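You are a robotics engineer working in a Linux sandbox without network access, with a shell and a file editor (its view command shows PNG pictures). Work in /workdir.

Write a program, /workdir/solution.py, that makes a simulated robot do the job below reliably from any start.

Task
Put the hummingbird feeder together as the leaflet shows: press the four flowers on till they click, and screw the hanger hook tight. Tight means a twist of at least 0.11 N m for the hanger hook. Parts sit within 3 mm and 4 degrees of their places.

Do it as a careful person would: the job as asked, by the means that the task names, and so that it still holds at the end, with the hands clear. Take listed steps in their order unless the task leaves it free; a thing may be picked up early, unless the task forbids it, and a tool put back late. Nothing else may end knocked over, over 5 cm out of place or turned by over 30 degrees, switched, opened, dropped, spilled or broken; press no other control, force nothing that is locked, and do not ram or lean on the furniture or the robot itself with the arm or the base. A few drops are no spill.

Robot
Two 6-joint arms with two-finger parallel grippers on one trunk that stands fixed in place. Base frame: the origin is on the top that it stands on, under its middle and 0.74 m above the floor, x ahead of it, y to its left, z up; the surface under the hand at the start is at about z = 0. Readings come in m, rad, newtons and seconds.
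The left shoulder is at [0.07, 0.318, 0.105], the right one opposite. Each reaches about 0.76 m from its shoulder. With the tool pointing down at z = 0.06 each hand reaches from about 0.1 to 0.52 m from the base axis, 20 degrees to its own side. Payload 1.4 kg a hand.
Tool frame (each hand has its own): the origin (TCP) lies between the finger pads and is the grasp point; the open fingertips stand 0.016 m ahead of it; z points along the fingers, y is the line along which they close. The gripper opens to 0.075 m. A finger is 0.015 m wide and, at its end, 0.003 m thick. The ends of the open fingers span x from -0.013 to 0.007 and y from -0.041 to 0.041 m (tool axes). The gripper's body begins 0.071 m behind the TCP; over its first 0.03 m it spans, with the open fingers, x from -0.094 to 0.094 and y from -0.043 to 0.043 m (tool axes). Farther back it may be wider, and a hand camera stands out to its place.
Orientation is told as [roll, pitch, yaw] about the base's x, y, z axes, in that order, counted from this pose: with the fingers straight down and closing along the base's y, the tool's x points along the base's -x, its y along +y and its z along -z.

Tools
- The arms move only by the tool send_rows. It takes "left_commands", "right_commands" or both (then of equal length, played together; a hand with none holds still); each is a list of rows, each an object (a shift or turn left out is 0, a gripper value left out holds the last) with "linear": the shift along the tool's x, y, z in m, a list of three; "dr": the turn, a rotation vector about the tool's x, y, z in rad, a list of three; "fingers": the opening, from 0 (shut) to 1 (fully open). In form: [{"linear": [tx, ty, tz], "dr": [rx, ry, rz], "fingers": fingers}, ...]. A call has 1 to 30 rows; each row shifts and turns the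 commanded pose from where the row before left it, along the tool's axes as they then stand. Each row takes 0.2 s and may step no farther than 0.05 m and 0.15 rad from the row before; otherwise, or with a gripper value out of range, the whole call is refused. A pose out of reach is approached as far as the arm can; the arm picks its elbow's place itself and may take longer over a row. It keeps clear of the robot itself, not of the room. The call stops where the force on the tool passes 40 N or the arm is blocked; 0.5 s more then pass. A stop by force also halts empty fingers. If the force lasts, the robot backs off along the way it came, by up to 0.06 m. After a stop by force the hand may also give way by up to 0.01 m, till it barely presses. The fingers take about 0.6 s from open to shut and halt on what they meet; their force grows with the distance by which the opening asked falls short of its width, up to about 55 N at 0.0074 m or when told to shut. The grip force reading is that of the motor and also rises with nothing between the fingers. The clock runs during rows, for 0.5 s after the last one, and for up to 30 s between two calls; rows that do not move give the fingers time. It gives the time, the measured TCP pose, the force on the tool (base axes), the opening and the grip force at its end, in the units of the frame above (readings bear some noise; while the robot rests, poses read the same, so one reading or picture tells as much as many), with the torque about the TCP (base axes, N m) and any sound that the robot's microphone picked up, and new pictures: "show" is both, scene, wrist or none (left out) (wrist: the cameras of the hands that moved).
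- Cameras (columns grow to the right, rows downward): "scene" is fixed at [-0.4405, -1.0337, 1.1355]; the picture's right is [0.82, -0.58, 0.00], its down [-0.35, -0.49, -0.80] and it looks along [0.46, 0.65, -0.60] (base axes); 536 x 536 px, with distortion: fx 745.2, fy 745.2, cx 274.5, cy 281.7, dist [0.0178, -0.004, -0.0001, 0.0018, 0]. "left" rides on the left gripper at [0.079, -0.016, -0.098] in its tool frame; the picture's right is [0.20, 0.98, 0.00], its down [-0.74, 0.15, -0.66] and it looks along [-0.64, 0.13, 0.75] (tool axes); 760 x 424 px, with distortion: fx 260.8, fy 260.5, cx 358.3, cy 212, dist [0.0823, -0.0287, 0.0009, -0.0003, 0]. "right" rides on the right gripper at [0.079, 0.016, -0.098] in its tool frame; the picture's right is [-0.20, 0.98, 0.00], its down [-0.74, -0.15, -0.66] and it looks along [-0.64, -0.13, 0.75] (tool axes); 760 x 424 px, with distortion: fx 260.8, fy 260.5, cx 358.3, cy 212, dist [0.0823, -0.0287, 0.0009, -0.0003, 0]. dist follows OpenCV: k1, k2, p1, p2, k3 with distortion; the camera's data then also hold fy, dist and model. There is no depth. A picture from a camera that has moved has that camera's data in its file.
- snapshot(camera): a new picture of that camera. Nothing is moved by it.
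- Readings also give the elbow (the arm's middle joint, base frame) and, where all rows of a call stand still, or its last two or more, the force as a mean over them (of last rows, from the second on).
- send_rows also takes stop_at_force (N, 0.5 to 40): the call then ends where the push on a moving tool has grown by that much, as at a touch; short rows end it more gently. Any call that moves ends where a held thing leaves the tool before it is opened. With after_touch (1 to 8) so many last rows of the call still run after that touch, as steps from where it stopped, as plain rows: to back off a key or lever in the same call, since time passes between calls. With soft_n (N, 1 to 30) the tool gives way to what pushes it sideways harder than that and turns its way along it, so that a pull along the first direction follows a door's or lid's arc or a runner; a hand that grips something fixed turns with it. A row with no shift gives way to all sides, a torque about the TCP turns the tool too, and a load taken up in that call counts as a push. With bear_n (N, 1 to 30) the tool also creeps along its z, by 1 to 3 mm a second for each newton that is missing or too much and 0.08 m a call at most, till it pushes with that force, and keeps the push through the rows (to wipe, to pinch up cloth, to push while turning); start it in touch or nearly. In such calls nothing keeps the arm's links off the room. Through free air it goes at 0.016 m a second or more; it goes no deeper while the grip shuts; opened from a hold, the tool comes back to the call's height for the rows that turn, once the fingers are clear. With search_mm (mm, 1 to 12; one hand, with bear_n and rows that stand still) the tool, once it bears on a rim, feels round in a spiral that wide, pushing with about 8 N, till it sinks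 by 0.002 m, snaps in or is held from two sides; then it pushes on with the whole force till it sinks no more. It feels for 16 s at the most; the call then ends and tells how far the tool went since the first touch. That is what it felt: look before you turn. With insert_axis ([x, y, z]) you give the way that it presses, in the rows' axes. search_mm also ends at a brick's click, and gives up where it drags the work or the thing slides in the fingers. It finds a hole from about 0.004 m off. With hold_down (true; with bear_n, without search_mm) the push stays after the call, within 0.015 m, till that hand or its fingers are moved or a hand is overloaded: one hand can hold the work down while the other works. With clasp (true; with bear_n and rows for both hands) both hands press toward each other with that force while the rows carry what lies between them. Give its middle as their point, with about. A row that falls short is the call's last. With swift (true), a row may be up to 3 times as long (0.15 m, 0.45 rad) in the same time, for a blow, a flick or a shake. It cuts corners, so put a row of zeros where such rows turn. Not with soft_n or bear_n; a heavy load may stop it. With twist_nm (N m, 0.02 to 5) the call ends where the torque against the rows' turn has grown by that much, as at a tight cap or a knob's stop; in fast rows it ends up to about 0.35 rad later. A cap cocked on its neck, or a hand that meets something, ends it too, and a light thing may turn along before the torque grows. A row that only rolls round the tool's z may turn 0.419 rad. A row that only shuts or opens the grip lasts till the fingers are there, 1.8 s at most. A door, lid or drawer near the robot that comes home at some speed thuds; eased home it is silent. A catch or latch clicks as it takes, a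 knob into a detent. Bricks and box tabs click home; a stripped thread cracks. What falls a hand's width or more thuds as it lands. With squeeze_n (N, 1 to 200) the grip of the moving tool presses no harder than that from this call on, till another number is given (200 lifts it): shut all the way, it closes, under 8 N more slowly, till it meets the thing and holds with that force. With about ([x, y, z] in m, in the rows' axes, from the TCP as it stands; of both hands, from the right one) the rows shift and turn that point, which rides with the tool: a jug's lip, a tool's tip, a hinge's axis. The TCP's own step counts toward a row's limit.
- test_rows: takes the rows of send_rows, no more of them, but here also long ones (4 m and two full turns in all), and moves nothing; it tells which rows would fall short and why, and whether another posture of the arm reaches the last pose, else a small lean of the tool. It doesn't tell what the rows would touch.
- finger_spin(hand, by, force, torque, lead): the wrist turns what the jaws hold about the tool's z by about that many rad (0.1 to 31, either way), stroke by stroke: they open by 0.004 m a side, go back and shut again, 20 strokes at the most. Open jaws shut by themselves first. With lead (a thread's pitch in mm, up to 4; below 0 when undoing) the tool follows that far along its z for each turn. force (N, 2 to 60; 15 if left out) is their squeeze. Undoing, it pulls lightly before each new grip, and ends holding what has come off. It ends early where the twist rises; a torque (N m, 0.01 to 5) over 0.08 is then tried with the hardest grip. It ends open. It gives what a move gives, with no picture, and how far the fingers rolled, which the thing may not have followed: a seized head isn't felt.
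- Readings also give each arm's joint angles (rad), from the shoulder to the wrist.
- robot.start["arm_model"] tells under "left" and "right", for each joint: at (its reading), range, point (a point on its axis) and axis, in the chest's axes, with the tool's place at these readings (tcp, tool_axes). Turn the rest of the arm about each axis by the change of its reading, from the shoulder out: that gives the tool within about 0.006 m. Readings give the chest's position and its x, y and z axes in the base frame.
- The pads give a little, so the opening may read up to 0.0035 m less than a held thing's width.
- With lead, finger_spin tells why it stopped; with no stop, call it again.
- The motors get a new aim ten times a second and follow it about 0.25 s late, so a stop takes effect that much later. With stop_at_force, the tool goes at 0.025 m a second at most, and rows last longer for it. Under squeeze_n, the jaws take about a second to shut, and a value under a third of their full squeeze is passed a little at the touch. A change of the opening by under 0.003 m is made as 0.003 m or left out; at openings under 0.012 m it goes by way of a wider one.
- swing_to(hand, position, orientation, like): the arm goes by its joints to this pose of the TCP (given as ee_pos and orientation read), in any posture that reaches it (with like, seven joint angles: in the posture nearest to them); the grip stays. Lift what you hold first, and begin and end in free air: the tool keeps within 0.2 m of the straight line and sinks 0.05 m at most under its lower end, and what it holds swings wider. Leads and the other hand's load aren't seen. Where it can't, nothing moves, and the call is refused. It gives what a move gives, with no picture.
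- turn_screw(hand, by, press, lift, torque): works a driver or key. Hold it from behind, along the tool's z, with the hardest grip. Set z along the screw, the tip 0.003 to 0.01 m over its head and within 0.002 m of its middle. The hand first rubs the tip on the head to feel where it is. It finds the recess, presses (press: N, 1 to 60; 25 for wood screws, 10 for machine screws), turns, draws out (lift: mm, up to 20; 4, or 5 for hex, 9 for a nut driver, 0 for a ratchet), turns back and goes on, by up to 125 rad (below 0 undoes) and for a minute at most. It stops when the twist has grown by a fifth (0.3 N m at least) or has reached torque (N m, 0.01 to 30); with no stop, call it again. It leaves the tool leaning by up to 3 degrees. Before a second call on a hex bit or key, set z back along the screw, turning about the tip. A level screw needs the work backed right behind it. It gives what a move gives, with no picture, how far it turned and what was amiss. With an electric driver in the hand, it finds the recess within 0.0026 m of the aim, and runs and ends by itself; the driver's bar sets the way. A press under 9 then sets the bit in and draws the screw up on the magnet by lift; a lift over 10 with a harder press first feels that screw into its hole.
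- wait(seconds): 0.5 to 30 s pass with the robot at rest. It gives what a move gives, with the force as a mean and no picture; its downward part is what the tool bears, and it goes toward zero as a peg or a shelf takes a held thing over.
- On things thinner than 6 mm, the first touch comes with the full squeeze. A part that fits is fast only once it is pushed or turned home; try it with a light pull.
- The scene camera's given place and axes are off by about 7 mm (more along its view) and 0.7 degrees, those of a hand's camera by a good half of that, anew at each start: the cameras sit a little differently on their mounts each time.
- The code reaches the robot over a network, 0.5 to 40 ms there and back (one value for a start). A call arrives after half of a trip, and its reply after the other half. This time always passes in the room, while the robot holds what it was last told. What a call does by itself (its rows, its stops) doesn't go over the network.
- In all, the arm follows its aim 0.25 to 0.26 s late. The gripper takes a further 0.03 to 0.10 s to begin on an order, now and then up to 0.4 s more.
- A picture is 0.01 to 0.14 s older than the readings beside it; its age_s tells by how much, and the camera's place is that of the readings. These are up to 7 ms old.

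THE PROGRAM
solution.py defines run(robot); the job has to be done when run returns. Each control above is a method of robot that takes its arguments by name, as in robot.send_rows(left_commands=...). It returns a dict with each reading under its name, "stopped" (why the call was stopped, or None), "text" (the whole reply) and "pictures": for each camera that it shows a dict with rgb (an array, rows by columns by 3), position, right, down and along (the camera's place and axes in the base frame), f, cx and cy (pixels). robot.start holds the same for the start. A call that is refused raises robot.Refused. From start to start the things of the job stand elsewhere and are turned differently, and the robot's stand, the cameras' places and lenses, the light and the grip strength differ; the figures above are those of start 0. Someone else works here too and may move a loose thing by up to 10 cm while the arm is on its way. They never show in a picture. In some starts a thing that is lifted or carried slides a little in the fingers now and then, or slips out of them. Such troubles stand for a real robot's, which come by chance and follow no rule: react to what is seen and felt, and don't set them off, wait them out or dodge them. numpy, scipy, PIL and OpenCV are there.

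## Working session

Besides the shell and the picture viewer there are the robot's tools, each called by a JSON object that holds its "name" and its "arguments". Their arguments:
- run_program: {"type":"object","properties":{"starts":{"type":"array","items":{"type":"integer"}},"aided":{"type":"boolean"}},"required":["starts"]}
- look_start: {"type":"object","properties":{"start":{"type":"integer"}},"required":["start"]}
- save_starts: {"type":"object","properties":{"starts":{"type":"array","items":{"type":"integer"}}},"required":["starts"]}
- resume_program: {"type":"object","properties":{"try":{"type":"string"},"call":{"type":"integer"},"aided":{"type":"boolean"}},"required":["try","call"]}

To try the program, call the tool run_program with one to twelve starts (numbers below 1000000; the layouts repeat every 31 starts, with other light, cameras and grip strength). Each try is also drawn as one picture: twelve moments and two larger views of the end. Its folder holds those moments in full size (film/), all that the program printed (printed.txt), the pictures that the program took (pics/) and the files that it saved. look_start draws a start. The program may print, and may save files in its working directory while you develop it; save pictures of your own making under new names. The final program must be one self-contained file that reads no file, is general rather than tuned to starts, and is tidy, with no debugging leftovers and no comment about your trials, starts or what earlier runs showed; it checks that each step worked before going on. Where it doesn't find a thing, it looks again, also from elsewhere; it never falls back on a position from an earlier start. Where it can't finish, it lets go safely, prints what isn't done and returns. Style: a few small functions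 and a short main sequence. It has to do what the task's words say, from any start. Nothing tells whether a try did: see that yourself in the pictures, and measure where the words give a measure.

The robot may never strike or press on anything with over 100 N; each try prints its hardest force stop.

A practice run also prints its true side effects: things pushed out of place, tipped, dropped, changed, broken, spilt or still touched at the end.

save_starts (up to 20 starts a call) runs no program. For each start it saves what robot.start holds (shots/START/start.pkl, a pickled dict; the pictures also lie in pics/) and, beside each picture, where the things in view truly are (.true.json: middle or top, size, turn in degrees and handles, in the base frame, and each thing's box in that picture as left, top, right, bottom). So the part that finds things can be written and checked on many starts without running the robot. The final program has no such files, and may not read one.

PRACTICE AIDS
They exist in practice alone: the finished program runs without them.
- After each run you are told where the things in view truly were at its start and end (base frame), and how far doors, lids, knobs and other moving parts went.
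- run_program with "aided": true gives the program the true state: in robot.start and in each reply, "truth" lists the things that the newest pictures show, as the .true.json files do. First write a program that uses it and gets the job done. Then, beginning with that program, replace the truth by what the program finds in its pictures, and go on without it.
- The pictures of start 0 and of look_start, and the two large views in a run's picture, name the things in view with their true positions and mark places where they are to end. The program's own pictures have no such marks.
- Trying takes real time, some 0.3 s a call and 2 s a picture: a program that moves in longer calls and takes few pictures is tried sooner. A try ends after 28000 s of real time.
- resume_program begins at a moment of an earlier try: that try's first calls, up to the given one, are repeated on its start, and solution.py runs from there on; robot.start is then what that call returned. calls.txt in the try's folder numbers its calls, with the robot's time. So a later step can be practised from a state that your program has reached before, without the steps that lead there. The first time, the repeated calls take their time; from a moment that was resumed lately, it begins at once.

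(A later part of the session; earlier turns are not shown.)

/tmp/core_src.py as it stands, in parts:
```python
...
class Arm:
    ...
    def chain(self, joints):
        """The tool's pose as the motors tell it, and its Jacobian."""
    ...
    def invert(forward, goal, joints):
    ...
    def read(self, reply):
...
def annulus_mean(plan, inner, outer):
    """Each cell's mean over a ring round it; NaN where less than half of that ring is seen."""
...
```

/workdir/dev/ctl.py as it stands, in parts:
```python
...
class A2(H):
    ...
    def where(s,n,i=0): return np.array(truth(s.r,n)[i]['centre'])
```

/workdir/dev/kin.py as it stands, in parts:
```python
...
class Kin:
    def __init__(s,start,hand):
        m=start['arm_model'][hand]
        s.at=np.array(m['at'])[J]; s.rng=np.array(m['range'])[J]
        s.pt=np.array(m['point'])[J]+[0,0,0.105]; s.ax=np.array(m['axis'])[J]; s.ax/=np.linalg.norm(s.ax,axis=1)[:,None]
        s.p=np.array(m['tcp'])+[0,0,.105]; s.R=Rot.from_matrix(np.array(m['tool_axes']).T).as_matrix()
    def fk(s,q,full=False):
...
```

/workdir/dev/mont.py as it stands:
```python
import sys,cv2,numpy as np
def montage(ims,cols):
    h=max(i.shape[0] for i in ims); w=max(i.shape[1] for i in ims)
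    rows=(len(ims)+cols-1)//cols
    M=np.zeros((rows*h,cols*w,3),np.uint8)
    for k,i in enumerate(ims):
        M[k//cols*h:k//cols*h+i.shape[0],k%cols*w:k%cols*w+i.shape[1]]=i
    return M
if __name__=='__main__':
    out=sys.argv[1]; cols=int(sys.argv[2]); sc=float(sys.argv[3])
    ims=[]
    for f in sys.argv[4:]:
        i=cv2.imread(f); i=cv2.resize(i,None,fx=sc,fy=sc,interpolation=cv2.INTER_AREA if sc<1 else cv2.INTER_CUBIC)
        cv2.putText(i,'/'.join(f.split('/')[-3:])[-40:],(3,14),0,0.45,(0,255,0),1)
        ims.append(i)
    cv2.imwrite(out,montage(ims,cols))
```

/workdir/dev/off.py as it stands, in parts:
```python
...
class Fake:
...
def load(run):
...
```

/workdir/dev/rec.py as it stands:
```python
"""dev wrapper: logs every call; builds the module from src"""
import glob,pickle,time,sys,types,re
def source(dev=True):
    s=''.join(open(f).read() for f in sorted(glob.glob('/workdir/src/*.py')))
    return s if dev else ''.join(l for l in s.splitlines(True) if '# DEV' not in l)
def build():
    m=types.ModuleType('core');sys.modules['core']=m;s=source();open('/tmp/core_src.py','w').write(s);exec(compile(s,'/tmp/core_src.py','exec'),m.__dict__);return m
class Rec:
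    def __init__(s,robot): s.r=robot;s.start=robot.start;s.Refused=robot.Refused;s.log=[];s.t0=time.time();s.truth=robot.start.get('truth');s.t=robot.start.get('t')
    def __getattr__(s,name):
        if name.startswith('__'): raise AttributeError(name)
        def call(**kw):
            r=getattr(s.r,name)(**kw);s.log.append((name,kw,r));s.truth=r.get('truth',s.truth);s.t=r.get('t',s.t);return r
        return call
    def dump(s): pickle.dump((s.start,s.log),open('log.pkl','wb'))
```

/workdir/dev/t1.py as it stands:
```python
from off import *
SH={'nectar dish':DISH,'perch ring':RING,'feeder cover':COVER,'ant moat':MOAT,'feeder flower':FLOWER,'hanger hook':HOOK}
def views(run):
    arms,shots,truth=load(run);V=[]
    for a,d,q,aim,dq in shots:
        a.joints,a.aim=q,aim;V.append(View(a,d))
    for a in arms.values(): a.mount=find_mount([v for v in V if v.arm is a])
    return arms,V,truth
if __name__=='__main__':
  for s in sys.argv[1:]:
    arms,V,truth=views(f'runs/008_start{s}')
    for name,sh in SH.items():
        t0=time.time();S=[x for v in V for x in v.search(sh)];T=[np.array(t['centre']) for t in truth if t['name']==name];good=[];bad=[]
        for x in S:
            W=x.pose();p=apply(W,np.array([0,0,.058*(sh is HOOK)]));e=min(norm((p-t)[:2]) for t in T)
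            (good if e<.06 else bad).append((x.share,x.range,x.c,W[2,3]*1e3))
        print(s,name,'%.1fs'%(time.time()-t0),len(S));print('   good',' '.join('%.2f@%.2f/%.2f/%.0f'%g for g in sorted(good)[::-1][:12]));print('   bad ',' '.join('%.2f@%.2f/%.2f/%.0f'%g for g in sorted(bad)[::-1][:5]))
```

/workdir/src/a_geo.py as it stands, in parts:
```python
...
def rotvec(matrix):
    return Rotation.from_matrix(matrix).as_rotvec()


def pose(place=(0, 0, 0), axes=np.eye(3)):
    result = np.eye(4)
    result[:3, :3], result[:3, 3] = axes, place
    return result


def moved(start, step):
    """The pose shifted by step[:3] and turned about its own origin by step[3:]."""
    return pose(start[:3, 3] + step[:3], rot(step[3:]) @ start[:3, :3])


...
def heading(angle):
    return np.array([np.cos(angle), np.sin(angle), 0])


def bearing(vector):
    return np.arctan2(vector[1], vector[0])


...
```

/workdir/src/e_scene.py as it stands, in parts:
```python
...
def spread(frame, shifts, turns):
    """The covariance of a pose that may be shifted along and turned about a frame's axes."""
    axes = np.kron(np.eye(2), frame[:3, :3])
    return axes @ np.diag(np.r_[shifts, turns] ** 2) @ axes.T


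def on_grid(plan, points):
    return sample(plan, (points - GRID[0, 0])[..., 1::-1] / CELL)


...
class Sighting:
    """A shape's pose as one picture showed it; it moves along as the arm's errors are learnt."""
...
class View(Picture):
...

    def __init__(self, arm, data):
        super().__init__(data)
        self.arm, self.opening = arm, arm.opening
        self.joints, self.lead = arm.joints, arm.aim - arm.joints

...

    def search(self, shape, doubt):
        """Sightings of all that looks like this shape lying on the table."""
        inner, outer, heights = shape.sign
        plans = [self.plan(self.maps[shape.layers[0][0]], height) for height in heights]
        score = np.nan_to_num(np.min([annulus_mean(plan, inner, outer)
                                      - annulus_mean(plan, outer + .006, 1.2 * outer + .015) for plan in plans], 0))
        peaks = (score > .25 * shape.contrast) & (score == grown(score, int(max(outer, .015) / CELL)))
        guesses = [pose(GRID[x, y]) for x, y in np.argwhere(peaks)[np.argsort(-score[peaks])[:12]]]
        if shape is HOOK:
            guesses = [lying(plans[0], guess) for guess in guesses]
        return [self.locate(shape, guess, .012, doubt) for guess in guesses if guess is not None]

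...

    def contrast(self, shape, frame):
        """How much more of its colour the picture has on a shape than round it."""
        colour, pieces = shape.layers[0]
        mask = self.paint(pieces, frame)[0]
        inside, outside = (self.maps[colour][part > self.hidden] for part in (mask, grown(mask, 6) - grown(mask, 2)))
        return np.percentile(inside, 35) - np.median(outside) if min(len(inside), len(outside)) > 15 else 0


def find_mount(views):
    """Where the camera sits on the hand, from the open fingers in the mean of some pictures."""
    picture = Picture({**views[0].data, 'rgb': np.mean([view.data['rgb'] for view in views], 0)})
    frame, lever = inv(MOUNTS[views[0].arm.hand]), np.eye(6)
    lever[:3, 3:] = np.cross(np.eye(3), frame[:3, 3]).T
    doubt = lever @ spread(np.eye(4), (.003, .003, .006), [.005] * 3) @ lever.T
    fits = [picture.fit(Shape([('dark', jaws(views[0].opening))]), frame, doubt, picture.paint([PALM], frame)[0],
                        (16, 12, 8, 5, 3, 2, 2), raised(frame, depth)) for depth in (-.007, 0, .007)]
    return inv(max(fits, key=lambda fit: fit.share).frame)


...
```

View /workdir/dev/a.png

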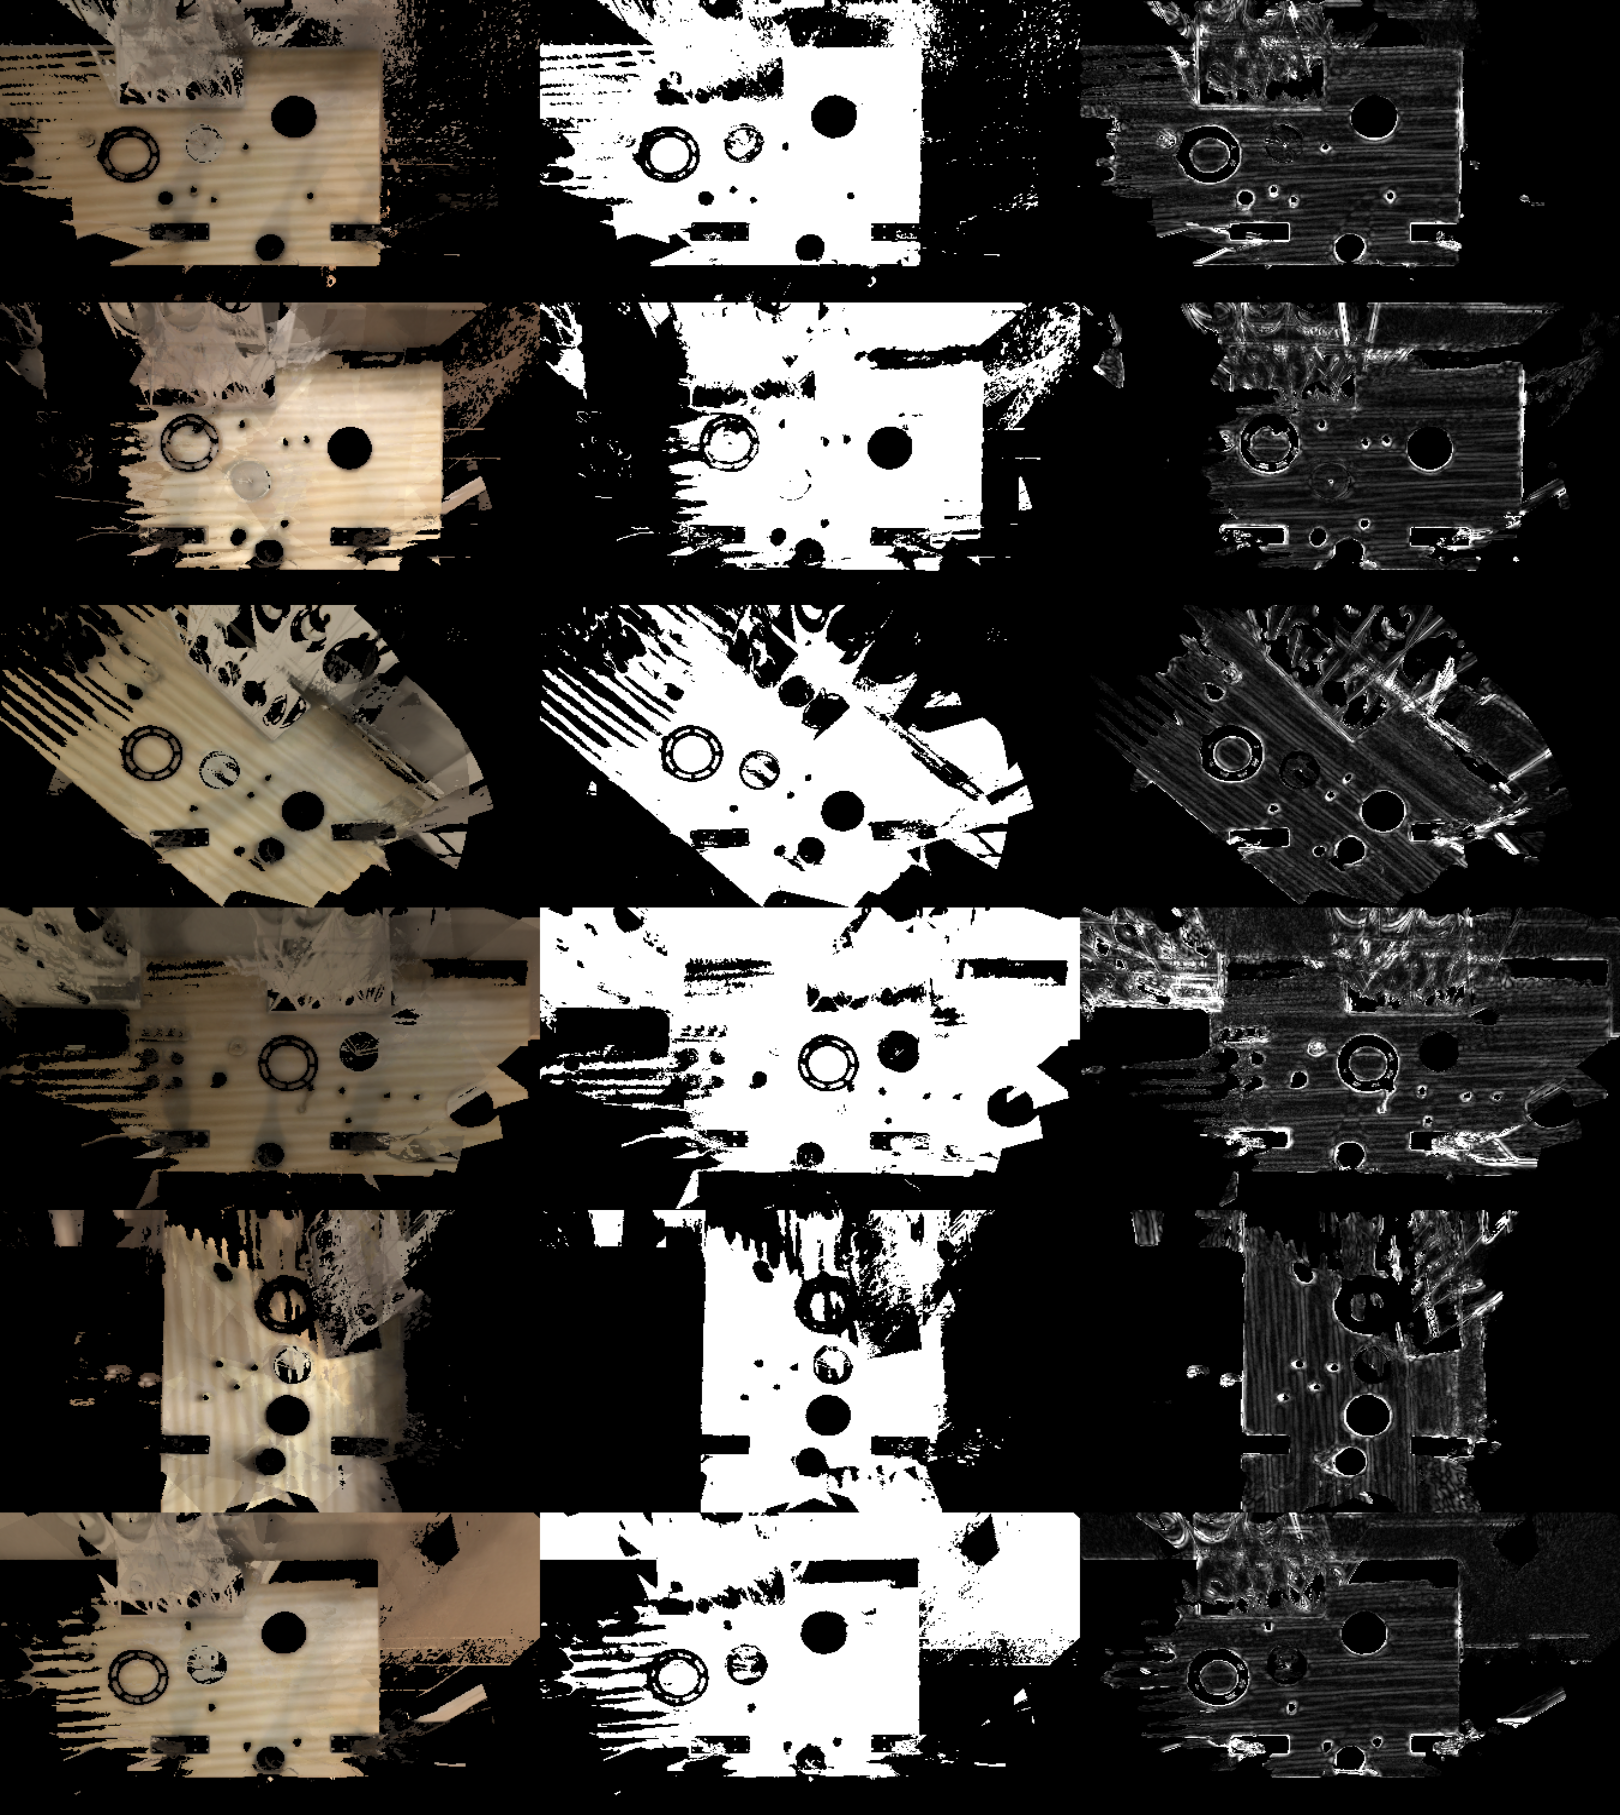

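```bash
cd /workdir && cat > dev/t5.py <<'E'
from off import *
import warnings;warnings.simplefilter('ignore')
ims=[]
def disc(r): k=int(r/CELL);return cv2.getStructuringElement(cv2.MORPH_ELLIPSE,(2*k+1,)*2)
for s in (0,7,12,17,24,30):
    P,E,H,parts,truth=pickle.load(open(f'/tmp/plans{s}.pkl','rb'))
    L=np.log(P+8).astype(np.float32);F=np.stack([L[...,1],3*(L[...,0]-L[...,1]),3*(L[...,2]-L[...,1])],-1)
    rough=np.array([norm(np.stack([f[...,c]-annulus_mean(f[...,c],0,.016) for c in range(3)],-1),axis=2) for f in F])
    R=np.nanpercentile(rough[:,::1,::1],40,axis=0) if 0 else np.nanmedian(rough,0)
    near=np.zeros(GRID.shape[:2],bool);own=np.zeros(GRID.shape[:2],bool)
    for n,Ts in parts.items():
        if n=='hanger hook': continue
        for T in Ts: d=norm(GRID[...,:2]-T[:2,3],axis=2);near|=(d<SH_R+.06) if 0 else (d<{'n':.0725,'p':.098,'a':.026}.get(n[0],.072 if 'cover' in n else .015)+.04);own|=d<{'n':.0725,'p':.098,'a':.026}.get(n[0],.072 if 'cover' in n else .015)+.018
    ch=np.nanmedian(F[...,1:],0);t=np.nanmedian(ch[near&~own],0);D=norm(ch-t,axis=2)/3
    Rs=cv2.GaussianBlur(np.minimum(np.nan_to_num(R,nan=.3),.3).astype(np.float32),(0,0),1);r0=np.median(Rs[near&~own]);print(s,r0)
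    plain=((Rs<r0+.045)&(D<.13))|own
    core=cv2.erode(np.uint8(plain),disc(.025));n,lab=cv2.connectedComponents(core);keep=np.isin(lab,lab[own&(core>0)]);free=(cv2.dilate(np.uint8(keep),disc(.03))>0)&plain
    o=cv2.cvtColor(np.uint8(100*plain+155*free),8);o[own]=(0,160,0)
    for tt in truth:
        if 'centre' in tt: c=((np.array(tt['centre'][:2])-GRID[0,0,:2])/CELL).astype(int);cv2.circle(o,(int(c[1]),int(c[0])),2,(0,0,255),-1)
    ims+= [x[::-1,::-1] for x in(cv2.cvtColor(np.uint8(np.clip(np.nan_to_num(D,nan=1)*255/.2,0,255)),8),cv2.cvtColor(np.uint8(np.clip(Rs*255/.2,0,255)),8),o)]
cv2.imwrite('dev/a.png',cv2.resize(montage(ims,3),None,fx=1.2,fy=1.1))
E
python dev/t5.py
```

```text
0 0.048887305
7 0.045370672
12 0.049214136
17 0.051493876
24 0.050032653
30 0.046144046
```

View /workdir/dev/a.png

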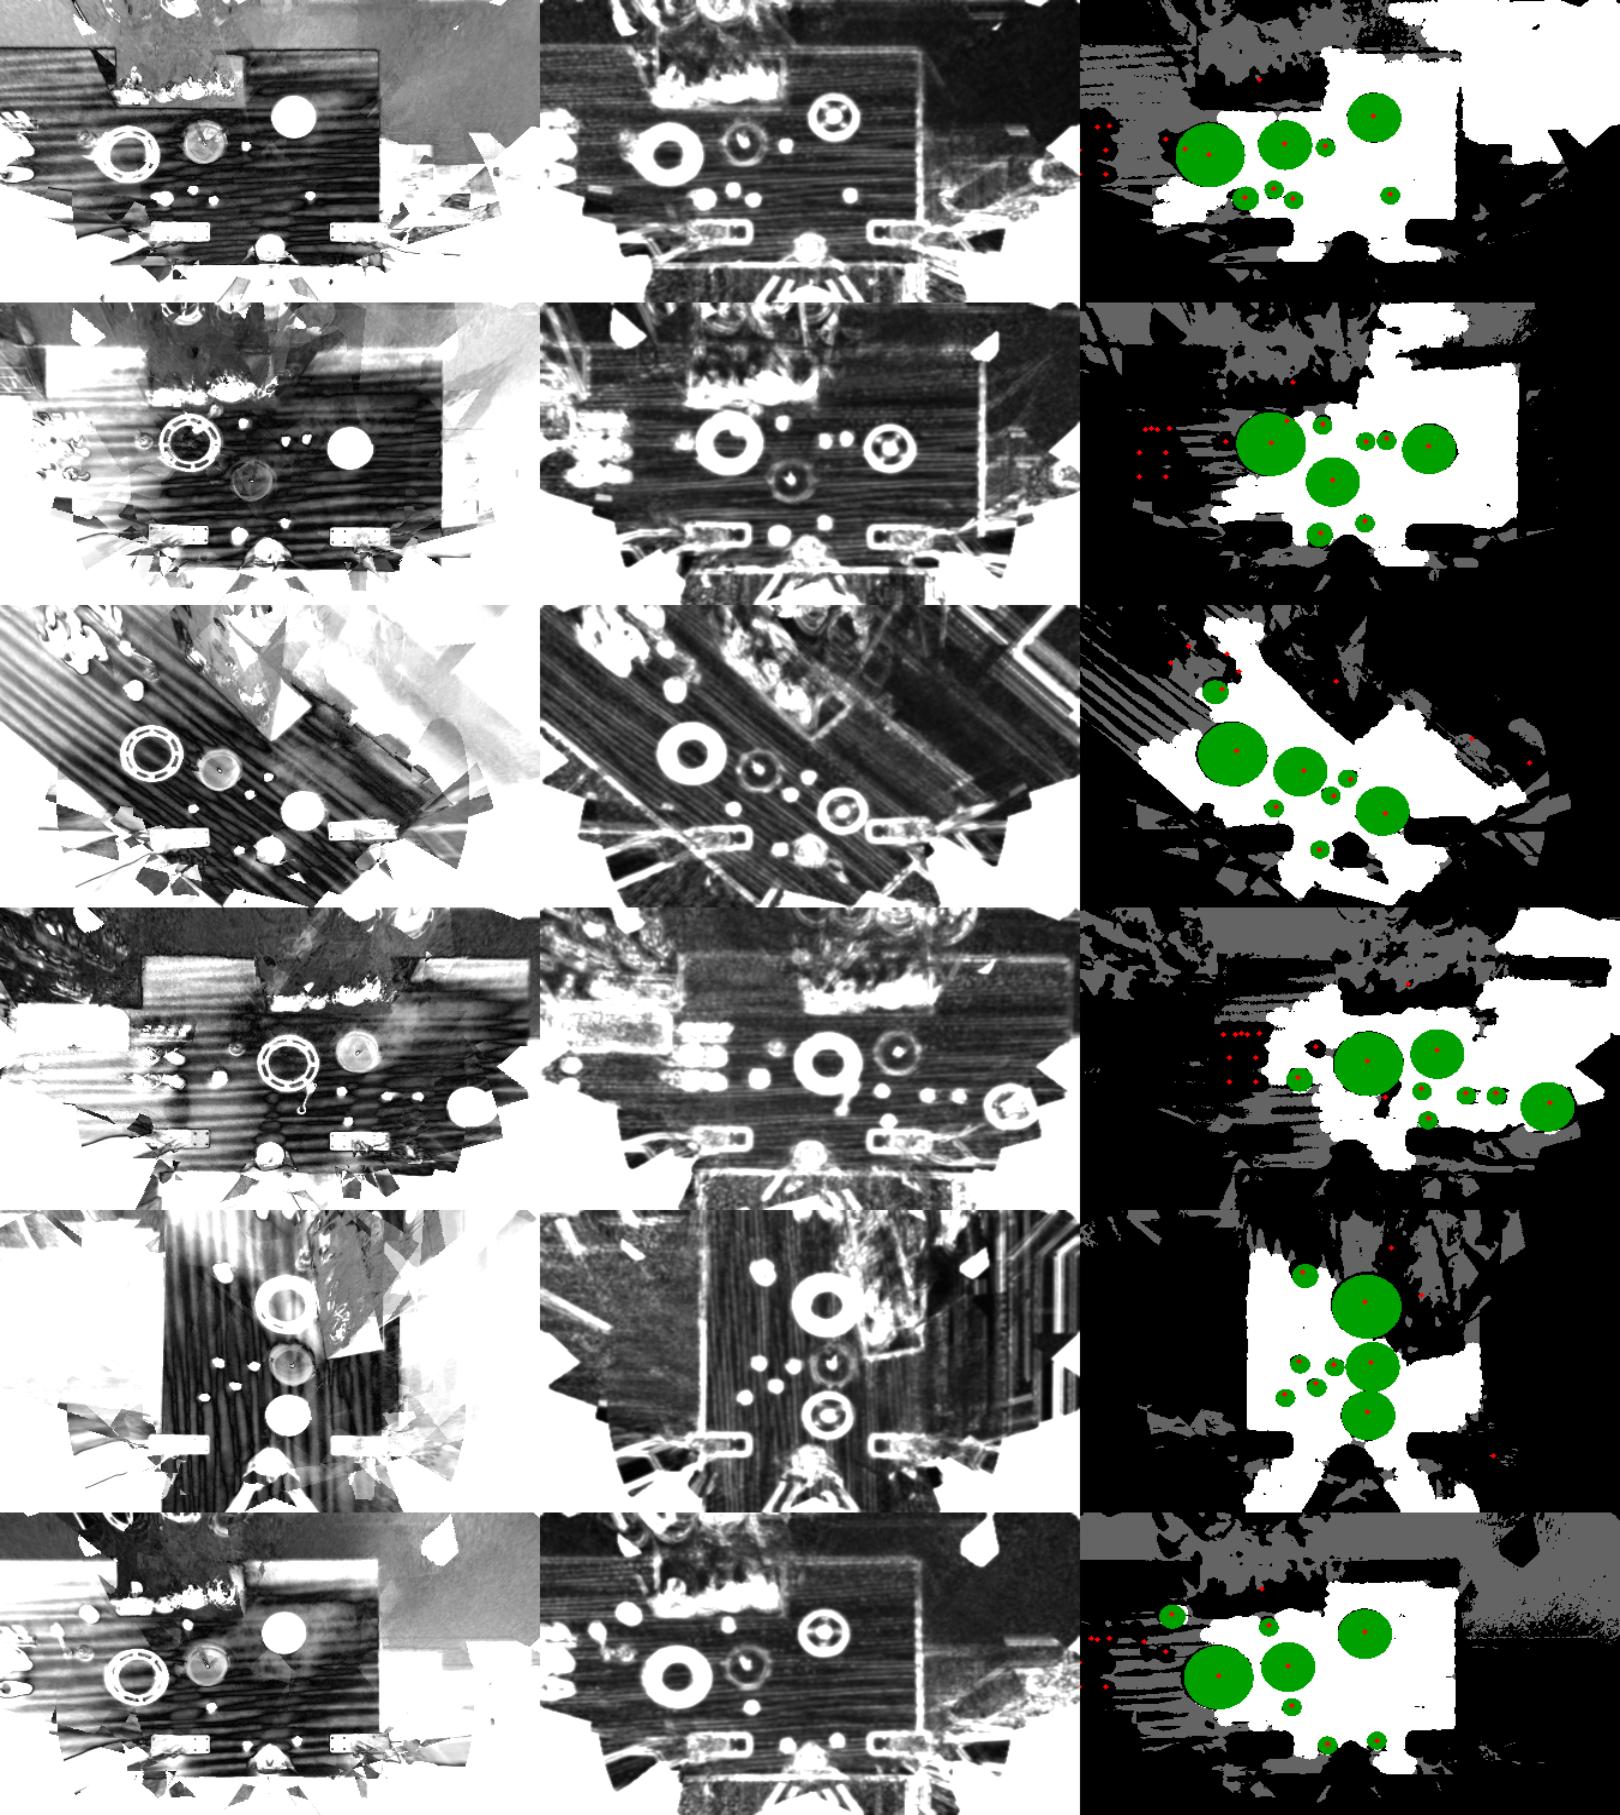

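```bash
cd /workdir && cat > dev/k1.py <<'E'
from off import *
X=[];Y=[]
for s in (0,7,12,17,24,30):
    st,log=pickle.load(open(f'runs/008_start{s}/log.pkl','rb'));R=Fake(st);arms={h:Arm(R,h) for h in('left','right')}
    aimT={h:a.chain(a.joints)[0] for h,a in arms.items()}
    for m,kw,r in log:
        if m=='send_rows':
            for h,a in arms.items():
                for row in kw.get(h+'_commands',[]):
                    aimT[h]=aimT[h]@pose(row.get('linear',(0,0,0)),rot(row.get('dr',(0,0,0))));a.aim=a.invert(a.chain,aimT[h],a.aim)
                a.read(r)
                if h+'_commands' in kw or len(X)%5==0:
                    J=a.chain(a.joints)[1];X.append(a.aim-a.joints);Y.append(J.T@np.r_[r[h+'_contact_force'],r[h+'_moment']])
X,Y=np.array(X),np.array(Y)
for j in range(6): p=np.polyfit(X[:,j],Y[:,j],1);print(j,p,np.corrcoef(X[:,j],Y[:,j])[0,1].round(2),X[:,j].std().round(4),Y[:,j].std().round(3))
print(log[1][2]['text'])
E
python dev/k1.py; cat runs/008_start0/calls.txt | head -8; cat dev/ctl.py | head -60
```

```text
0 [-27.0633  -0.0171] -0.63 0.0091 0.391
1 [-19.9981   0.0714] -0.29 0.0085 0.58
2 [-65.3962   0.1449] -0.9 0.0151 1.1
3 [-6.8632  0.0881] -0.23 0.0183 0.546
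4 [1.1783 0.0845] 0.05 0.0153 0.347
5 [-4.5772 -0.0075] -0.55 0.0148 0.124
t: 3.1
left_ee_pos: [0.1498, 0.4679, 0.2029]
left_orientation: [-0.003, -0.249, 1.079]
left_contact_force: [1.2, 2.4, 2.9]
left_moment: [0.12, 0.03, -0.04]
left_grip_width: 0.0749
left_grasp_force: 0.1
left_joint angles: [-1.084, -0.314, 0.0, 1.759, 1.449, 1.566, -0.005]
left_elbow: [0.0309, 0.2461, 0.3562]
right_ee_pos: [0.399, -0.2927, 0.1226]
right_orientation: [0.021, 0.009, -0.012]
right_contact_force: [0.9, -0.6, -0.4]
right_moment: [0.01, 0.02, 0.0]
right_grip_width: 0.0749
right_grasp_force: 0.1
right_joint angles: [0.009, 0.445, 0.0, 1.292, 1.414, 1.55, 0.021]
right_elbow: [0.193, -0.2991, 0.343]
left joints allow a turn about the tool's z of: [2.269, -2.269]
chest position: [0.0001, 0.0, 0.1049]
chest axes: [[1.0, 0.0, 0.0], [0.0, 1.0, 0.0], [0.0, 0.0, 1.0]]
1 0.8 s swing_to
2 3.1 s send_rows
3 5.8 s send_rows
4 5.9 s snapshot
5 7.6 s send_rows
6 7.6 s snapshot
7 9.4 s send_rows
8 9.4 s snapshot
import time
from lib import *
MP={'left':np.array([.0787,-.0162,-.0974]),'right':np.array([.0787,.0162,-.0974])}
MR={'left':rv([-0.5995,-0.488,1.3035]),'right':rv([-0.5149,-0.6325,1.6897])}
CAL29={'left':np.array([12.9,-19.8,19.7,-71.6,-32.2,-29.1, 4.76,-3.6,-6.8,-1.3,4.5,-6.2, 0,1.1,.4,5.3,21,0, -4.6,-.7,-3.1,-4.8,-2,-.1, -4.8,5.2,3.2,.6,3.6,1.6])*1e-3,
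 'right':np.array([-15.4,-3.8,-17,26.1,11.2,75.6, -8.2,1.2,6.1,-8.1,4.5,-8.4, 0,.9,5.6,4.2,5.8,0, -4.5,-1.7,-.4,-1.7,-2.8,-5.1, 2.8,2.8,-2,.1,-11.1,-.6])*1e-3}
PLAY=np.array([.006,.021,.017,.024,.019,.015])
def grav(k,q):
    p,R,A,P=k.fk(q,True)
    ms=[(1.47,(P[1]+P[2])/2,2),(0.98,(P[2]+P[3])/2,3),(.47,(P[3]+P[4])/2,4),(.4,(P[4]+P[5])/2,5),(.7,P[5]+R[:,2]*.05,6)]
    t=np.zeros(6)
    for m,x,n in ms:
        for j in range(n): t[j]+=A[j]@np.cross(x-P[j],[0,0,-9.81*m])
    return t
class A2(H):
    def __init__(s,robot,hand,cal):
        super().__init__(robot,hand);s.x=cal;s.qc=s.qm();s.dir=np.zeros(6);s.t0=time.time()
    def sync(s):
        p,R=s.p,s.R;s.swing(p,R);s.qc,_=s.k.ik(p,R,s.q)
    def qm(s): return s.k.ik(s.p,s.R,s.q)[0]
    def model(s,q,d):
        x=s.x;p,R=s.k.fk(q+x[:6]+x[12:18]*grav(s.k,q)+x[18:24]*d)
        return p+x[24:27],rv(x[27:30])@R
    def true(s):
        q=s.qm();return s.model(q,np.clip((s.qc-q)/.008,-1,1))
    def cam(s):
        p,R=s.true();return p+R@(MP[s.h]+s.x[6:9]),R@MR[s.h]@rv(s.x[9:12])
    def inv(s,p,R,q0,d):
        x=s.x;qt,e=s.k.ik(p-x[24:27],rv(-x[27:30])@R,q0+x[:6]);q=qt-x[:6]
        return q-x[12:18]*grav(s.k,q)-x[18:24]*d
    def jsend(s,Q,extra=1,fingers=None,**kw):
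        rows=[]
        for q in Q:
            qq=np.clip(q,s.k.rng[:,0]+.002,s.k.rng[:,1]-.002)
            if np.abs(qq-q).max()>.03: print('LIMIT',q)
            r,P=jrows(s,qq,.049,.149);rows+=r;s.cp,s.cR=P[-1];s.qc=qq
        if fingers is not None: rows[0]['fingers']=fingers
        r=s.send(rows+[{}]*extra,**kw)
        if 'out of reach' in r['text']: print([l for l in r['text'].split('\n') if 'out of' in l])
        if r['stopped'] or 'out of reach' in r['text']: s.qc=s.qm();s.cp,s.cR=s.p,s.R
        return r
    def move(s,p,R=None,step=.03,**kw):
        p0,R0=s.true();p=np.array(p,float);R=s.goalR if R is None else R;s.goal,s.goalR=p,R
        w=lg(R0.T@R);n=int(max(1,np.ceil(np.linalg.norm(p-p0)/step),np.ceil(np.linalg.norm(w)/.12)))
        q=s.qm();Q=[];lead=np.clip(s.qc-q,-PLAY,PLAY)
        for i in range(1,n+1):
            q1=s.inv(p0+(p-p0)*i/n,R0@rv(w*i/n),q,np.clip(lead/.008,-1,1))
            lead=np.clip(lead+(q1-q)*12,-PLAY,PLAY);q=s.inv(p0+(p-p0)*i/n,R0@rv(w*i/n),q1,np.clip(lead/.008,-1,1));Q.append(q+lead)
        return s.jsend(Q,**kw)
    def fine(s,tol=.0006,n=5):
        for i in range(n):
            p,R=s.true();e=np.linalg.norm(p-s.goal);a=np.linalg.norm(lg(R@s.goalR.T))
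            if e<tol and a<.01: break
            q=s.qm();lead=s.qc-q;dq=s.inv(s.goal,s.goalR,q,np.clip(lead/.008,-1,1))-q
            c=np.where(dq*lead>0,s.qc+dq,np.where(np.abs(dq)>.002,q+dq+np.sign(dq)*PLAY*.85,s.qc))
            s.jsend([c])
        return i
    def at(s,tag=''):
        p,R=s.true();print(f'[{len([e for e in LOG if e["tag"]])} {time.time()-s.t0:.0f}s]',tag,'true',p,'err',np.round((p-s.goal)*1e3,1),np.round(np.degrees(lg(R@s.goalR.T)),1),'f',s.f,'m',s.r[s.h+'_moment'],'w',s.w,'g',s.r[s.h+'_grasp_force'],s.r['stopped'] or '',*[l for l in s.r['text'].split('\n') if not l.startswith(('left_','right_','chest','t:','left joints','right joints'))])
    def pic(s,tag=''):
```

```bash
cd /workdir && cat > src/d_arm.py <<'E'
# ---------------------------------------------------------------- the arms

JOINTS = [0, 1, 3, 4, 5, 6]                                     # the third listed joint is fixed
PLAY = np.array([.006, .021, .017, .024, .019, .015])           # how far friction holds a joint back
STIFFNESS = np.array([80, 80, 80, 10, 10, 10])                  # N m for each rad
BACKLASH = np.array([.004, .0013, .001, .0022, .0022, .003])    # between a motor and its link
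SAG = np.array([0, .035, .02, .035, .025, 0])                   # rad for each metre of lever
ERRORS = np.repeat([.035, .002, .006, .0015, .004], [6, 3, 3, 3, 3])   # spread: joints, base, flange
MOUNTS = dict(left=pose((.0787, -.0162, -.0974), rot((-.5995, -.488, 1.3035))),
              right=pose((.0787, .0162, -.0974), rot((-.5149, -.6325, 1.6897))))
REST = np.array([0, -.3, 1.75, 1.45, 1.57, 0])
HIGH = .19


class Trouble(Exception):
    """A step did not work out as it should have."""


class Arm:
    """One arm, steered by its joint angles, with a model of how its tool differs from the readings."""

    def __init__(self, robot, hand):
        self.robot, self.hand, self.side = robot, hand, 1 if hand == 'left' else -1
        model, chest = robot.start['arm_model'][hand], np.array(robot.start['chest position'])
        self.zero, self.limits, axes, points = (
            np.array(model[key])[JOINTS] for key in ('at', 'range', 'axis', 'point'))
        self.axes, self.points = axes / norm(axes, axis=1, keepdims=True), points + chest
        self.twists = np.zeros((6, 4, 4))
        self.twists[:, :3, :3] = np.cross(np.eye(3), self.axes[:, None])
        self.twists[:, :3, 3] = np.cross(self.points, self.axes)
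        self.end = pose(model['tcp'] + chest, rot(rotvec(np.transpose(model['tool_axes']))))
        self.base = self.points[0] * [1, 1, 0]
        self.errors, self.mount, self.held, self.aim = np.zeros(len(ERRORS)), MOUNTS[hand], None, None
        self.read(robot.start)

    def chain(self, joints):
        """The tool's pose as the motors tell it, and its Jacobian; for one posture or many."""
        angles = (joints - self.zero)[..., None, None]
        frames = np.eye(4) + np.sin(angles) * self.twists + (1 - np.cos(angles)) * (self.twists @ self.twists)
        for k in range(1, 6):
            frames[..., k, :, :] = frames[..., k - 1, :, :] @ frames[..., k, :, :]
        tool = frames[..., 5, :, :] @ self.end
        axes, points = ((frames[..., :3, :3] @ x[..., None])[..., 0] for x in (self.axes, self.points))
        shifts = np.cross(axes, tool[..., None, :3, 3] - points - frames[..., :3, 3])
        return tool, np.concatenate([shifts, axes], -1).swapaxes(-1, -2)

    def model(self, joints, lead=0, change=0):
        """The tool's true pose, with the aim ahead of the joints by lead, and its Jacobian."""
        slope, errors = self.chain(joints)[1], self.errors + change
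        bent = joints + errors[:6] - SAG * slope[..., 2, :] - BACKLASH * np.clip(lead / .008, -1, 1)
        return moved(np.eye(4), errors[6:12]) @ self.chain(bent)[0] @ moved(np.eye(4), errors[12:]), slope

    @staticmethod
    def invert(forward, goal, joints, count=6):
        """The joint angles for a pose, or for its place alone by the first three; NaN if there are none."""
        for _ in range(20):
            frame, slope = forward(joints)
            turn = np.cross(frame[..., :3, :3], goal[..., :3, :3], axis=-2).sum(-1) / 2
            miss = np.concatenate([goal[..., :3, 3] - frame[..., :3, 3], turn], -1)[..., :count, None]
            if abs(miss).max() < 2e-5:
                break
            slope = slope[..., :count, :] * (np.arange(6) < count)
            across = slope.swapaxes(-1, -2)
            step = np.linalg.solve(across @ slope + 1e-6 * np.eye(6), across @ miss)[..., 0]
            joints = joints + step / np.maximum(1, 2 * abs(step).max(-1, keepdims=True))
        error = abs(frame - goal)[..., 0 if count == 6 else 3:].max((-1, -2))
        return np.where(error[..., None] < 1e-3, joints, np.nan)

    def reach(self, goals):
        """The joint angles that bring the tool to these poses; NaN where it is out of reach."""
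        way = goals[..., :3, 3] - self.base
        guess = np.zeros(way.shape[:-1] + (6,)) + [0, .4, 1.4, 1.2, np.pi / 2, 0]
        guess[..., 0] = -self.side * np.arctan2(way[..., 1], way[..., 0])
        joints = self.invert(self.model, goals, guess)
        return np.where(self.margin(joints)[..., None] > .04, joints, np.nan)

    def margin(self, joints):
        return (np.ptp(self.limits, axis=1) / 2 - abs(joints - self.limits.mean(1))).min(-1)

    @property
    def tool(self):
        return self.model(self.joints, self.aim - self.joints)[0]

    def read(self, reply):
        self.reply, self.opening = reply, reply[self.hand + '_grip_width']
        axes = Rotation.from_euler('xyz', reply[self.hand + '_orientation']).as_matrix() @ DOWN
        joints = np.array(reply[self.hand + '_joint angles'])[JOINTS]
        finer = self.invert(self.chain, pose(reply[self.hand + '_ee_pos'], axes), joints)
        self.joints = finer if abs(finer - joints).max() < .02 else joints
        if self.aim is None:
            self.aim = self.joints

    def relax(self):
        """Put the aim where the joints are, so that it is known again."""
        self.aim = self.joints
        self.read(self.robot.swing_to(hand=self.hand, position=self.reply[self.hand + '_ee_pos'],
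                                      orientation=self.reply[self.hand + '_orientation']))

    def send(self, aims, opening=None, rest=1):
        """Lead the joints through these aims; returns all that the robot told on the way."""
        rows, told = [], ''
        for aim in np.clip(aims, self.limits[:, 0] + .002, self.limits[:, 1] - .002):
            for count in range(1, 200):
                frames = self.chain(np.linspace(self.aim, aim, count + 1))[0]
                steps = [gap(np.eye(4), inv(a) @ b) for a, b in zip(frames, frames[1:])]
                if all(norm(step[:3]) < .049 and norm(step[3:]) < .149 for step in steps):
                    break
            rows += [dict(linear=step[:3].tolist(), dr=step[3:].tolist()) for step in steps]
            self.aim = aim
        if opening is not None:
            rows[0]['fingers'] = min(1., opening / .075)
        rows += [{}] * rest
        for first in range(0, len(rows), 30):
            self.read(self.robot.send_rows(**{self.hand + '_commands': rows[first:first + 30]}))
            told += self.reply['text']
            if self.reply['stopped'] or 'out of reach' in self.reply['text']:
                reason = self.reply['stopped'] or 'out of reach'
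                print([line for line in self.reply['text'].split('\n') if 'out of' in line])  # DEV
                self.relax()
                raise Trouble(f'the {self.hand} arm was stopped: {reason}')
        return told

    def follow(self, path, pace=1., **options):
        """Ease the joints along a path, with the aim so far ahead as friction holds them back."""
        path = np.array([self.joints, *path])
        if np.isnan(path).any():
            raise Trouble(f'the {self.hand} arm cannot reach that far')
        steps = np.diff(path, axis=0)
        motion = (self.chain(path[1:])[1] @ steps[..., None])[..., 0]
        effort = np.max([norm(motion[:, :3], axis=1) / .04, norm(motion[:, 3:], axis=1) / .13,
                         abs(steps).max(1) / .13], 0)
        marks = np.r_[0, np.cumsum(effort + 1e-6)]
        shares = (1 - np.cos(np.linspace(0, np.pi, int(1.5 * marks[-1] / pace) + 3))) / 2
        path = np.transpose([np.interp(shares * marks[-1], marks, angles) for angles in path.T])
        lead, aims = self.aim - self.joints, []
        for last, joints in zip(path, path[1:]):
            lead = np.clip(lead + 12 * (joints - last), -PLAY, PLAY)
            aims.append(joints + lead)
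        return self.send(aims, **options)

    def line(self, goal):
        """The joints' path for a straight way of the tool to a pose."""
        start, path, lead = self.tool, [self.joints], self.aim - self.joints
        way = gap(start, goal)
        count = int(max(norm(way[:3]) / .02, norm(way[3:]) / .1)) + 1
        for share in np.arange(1, count + 1) / count:
            path.append(self.invert(lambda at: self.model(at, lead), moved(start, share * way), path[-1]))
            if np.isnan(path[-1]).any():
                break
            lead = np.clip(lead + 12 * (path[-1] - path[-2]), -PLAY, PLAY)
        return path[1:]

    def move(self, goal, pace=.6, **options):
        return self.follow(self.line(goal), pace, **options)

    def travel(self, joints, **options):
        """Go to a posture by a way that runs high over the table and near the arm's base."""
        def climb(posture):
            way = self.model(posture)[0][:3, 3] - self.base
            radius, height = np.hypot(*way[:2]), max(way[2], HIGH)
            return [np.r_[radius, bearing(way), way[2], posture],
                    np.r_[radius - .5 * (height - way[2]) * (radius > .34), bearing(way), height, posture],
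                    np.r_[np.clip(radius, .18, .3), bearing(way), height, posture]]

        corners = climb(self.joints) + climb(joints)[::-1]
        if abs(corners[0][1] - corners[-1][1]) < .35:
            del corners[2:4]
        stops = np.concatenate([np.linspace(a, b, 7)[1:] for a, b in zip(corners, corners[1:])])
        goals = np.array([pose(self.base + r * heading(angle) + z * UP) for r, angle, z in stops[:, :3]])
        path = self.invert(self.model, goals, stops[:, 3:], 3)
        self.follow([*path[self.margin(path) > .02], joints], **options)

    def park(self):
        self.travel(np.r_[min(self.joints[0], .3), REST[1:]])

    def settle(self, goal, within=.0005):
        """Creep up to a pose in free air; the wrist is left alone once it points well enough."""
        for _ in range(6):
            frame, slope = self.model(self.joints, self.aim - self.joints)
            miss, lead = gap(frame, goal), self.aim - self.joints
            if norm(miss[3:]) > .015:
                step = np.linalg.solve(slope, miss)
            elif norm(miss[:3] * [1, 1, .5]) > within:
                step = np.r_[np.linalg.solve(slope[:3, :3], miss[:3]), 0, 0, 0]
            else:
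                return
            fresh = np.where(abs(step) > .0008, self.joints + step + .85 * PLAY * np.sign(step), self.aim)
            self.send([np.where(lead * np.sign(step) > .6 * PLAY, self.aim + step, fresh)])

    def grip(self, opening):
        self.read(self.robot.send_rows(**{self.hand + '_commands': [dict(fingers=min(1., opening / .075))]}))

    def picture(self):
        """A picture from the hand's camera, taken once the arm stands still."""
        for _ in range(4):
            before = self.joints
            self.read(self.robot.wait(seconds=.5))
            if abs(self.joints - before).max() < .0015:
                break
        return self.robot.snapshot(camera=self.hand)['pictures'][self.hand]


E
python - <<'E'
s=open('/workdir/src/e_scene.py').read()
a=s.index("        return [self.locate(shape, guess, .012, doubt)");b=s.index("    def contrast(")
s=s[:a]+'''        return [self.locate(shape, guess, on_table(shape, .012, height)) for guess in guesses if guess is not None]

    def locate(self, shape, guess, doubt, turns=None):
        """The best fit of a shape near a pose; doubt is that pose's covariance, its own turn aside."""
        eye = self.eye
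        frame, axes = inv(eye) @ guess, np.kron(np.eye(2), eye[:3, :3])
        reach = np.clip(1.3 * self.focus[0] * doubt.diagonal()[:3].max() ** .5 / norm(frame[:3, 3]), 5, 30)
        doubt = axes.T @ doubt @ axes + spread(frame, (0, 0, 0), (0, 0, .3))
        fit = self.fit(shape, frame, doubt, self.hidden, np.geomspace(reach, 4, int(reach / 5) + 2))
        if fit.share > .25:
            spins = [pose(axes=rot(rad(angle) * UP)) for angle in turns or shape.turns]
            fits = [self.fit(shape, frame @ spin, doubt, self.hidden, (5, 3), fit.frame @ spin) for spin in spins]
            best = np.argmax([fit.share for fit in fits])
            fit = self.fit(shape, frame @ spins[best], doubt, self.hidden, (3, 2, 2), fits[best].frame)
        return Sighting(self, fit, fit.share * np.clip(self.contrast(shape, fit.frame) / shape.contrast, 0, 1))

'''+s[b:]
s=s.replace("def search(self, shape, doubt):","def search(self, shape, height=.003):")
s=s.replace('''def on_grid(''','''def on_table(shape, shift, height):
    """The covariance of the pose of a part that lies on the table."""
    if shape is HOOK:
        return spread(np.eye(4), (shift, shift, height + .003), [.1] * 3)
    return spread(np.eye(4), (shift, shift, height), [3 * height] * 3)


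def on_grid(''')
s=s.replace('''    def __init__(self, arm, data):
        super().__init__(data)
''','''    def __init__(self, arm, data=None):
        super().__init__(data or arm.picture())
''')
open('/workdir/src/e_scene.py','w').write(s)
E
python dev/t2.py 0 30
```

```text
runs/008_start0 n [7, 5, 7] chi med 2.1 max 7.5
  n [6, 5, 7, 6, 9, 7, 7, 7] chi med 1.2 max 4.7 17s
   nectar dish 4.3(6):[-7 -4]
   perch ring 2.2(5):[-5 -6]
   feeder cover 6.4(7):[-12  -3]
   ant moat 4.8(6):[-5 -4]
   feeder flower 7.0(9):[-7 -2] 5.0(7):[-6 -2] 4.5(7):[-5 -4] 3.9(7):[-8 -3] 0.3(2):X0.32,0.55 0.2(1):X0.46,0.81
   hanger hook 0.8(3):[ 5 -3] 0.3(1):X0.38,0.27
runs/008_start30 n [8, 5, 7] chi med 2.5 max 9.2
  n [7, 5, 7, 3, 9, 5, 5, 5] chi med 1.1 max 3.2 17s
   nectar dish 4.1(7):[-7 -1]
   perch ring 2.8(5):[-8 -3]
   feeder cover 6.9(7):[-10  -3]
   ant moat 1.4(3):[-12  -7]
   feeder flower 7.0(9):[-6 -2] 3.8(5):[-7 -1] 3.5(5):[-2 -1] 2.1(5):[-10  -2] 0.4(2):X0.46,0.70
   hanger hook 0.6(2):[-8 -5] 0.3(1):X0.35,0.27 0.1(1):X0.52,0.28
```

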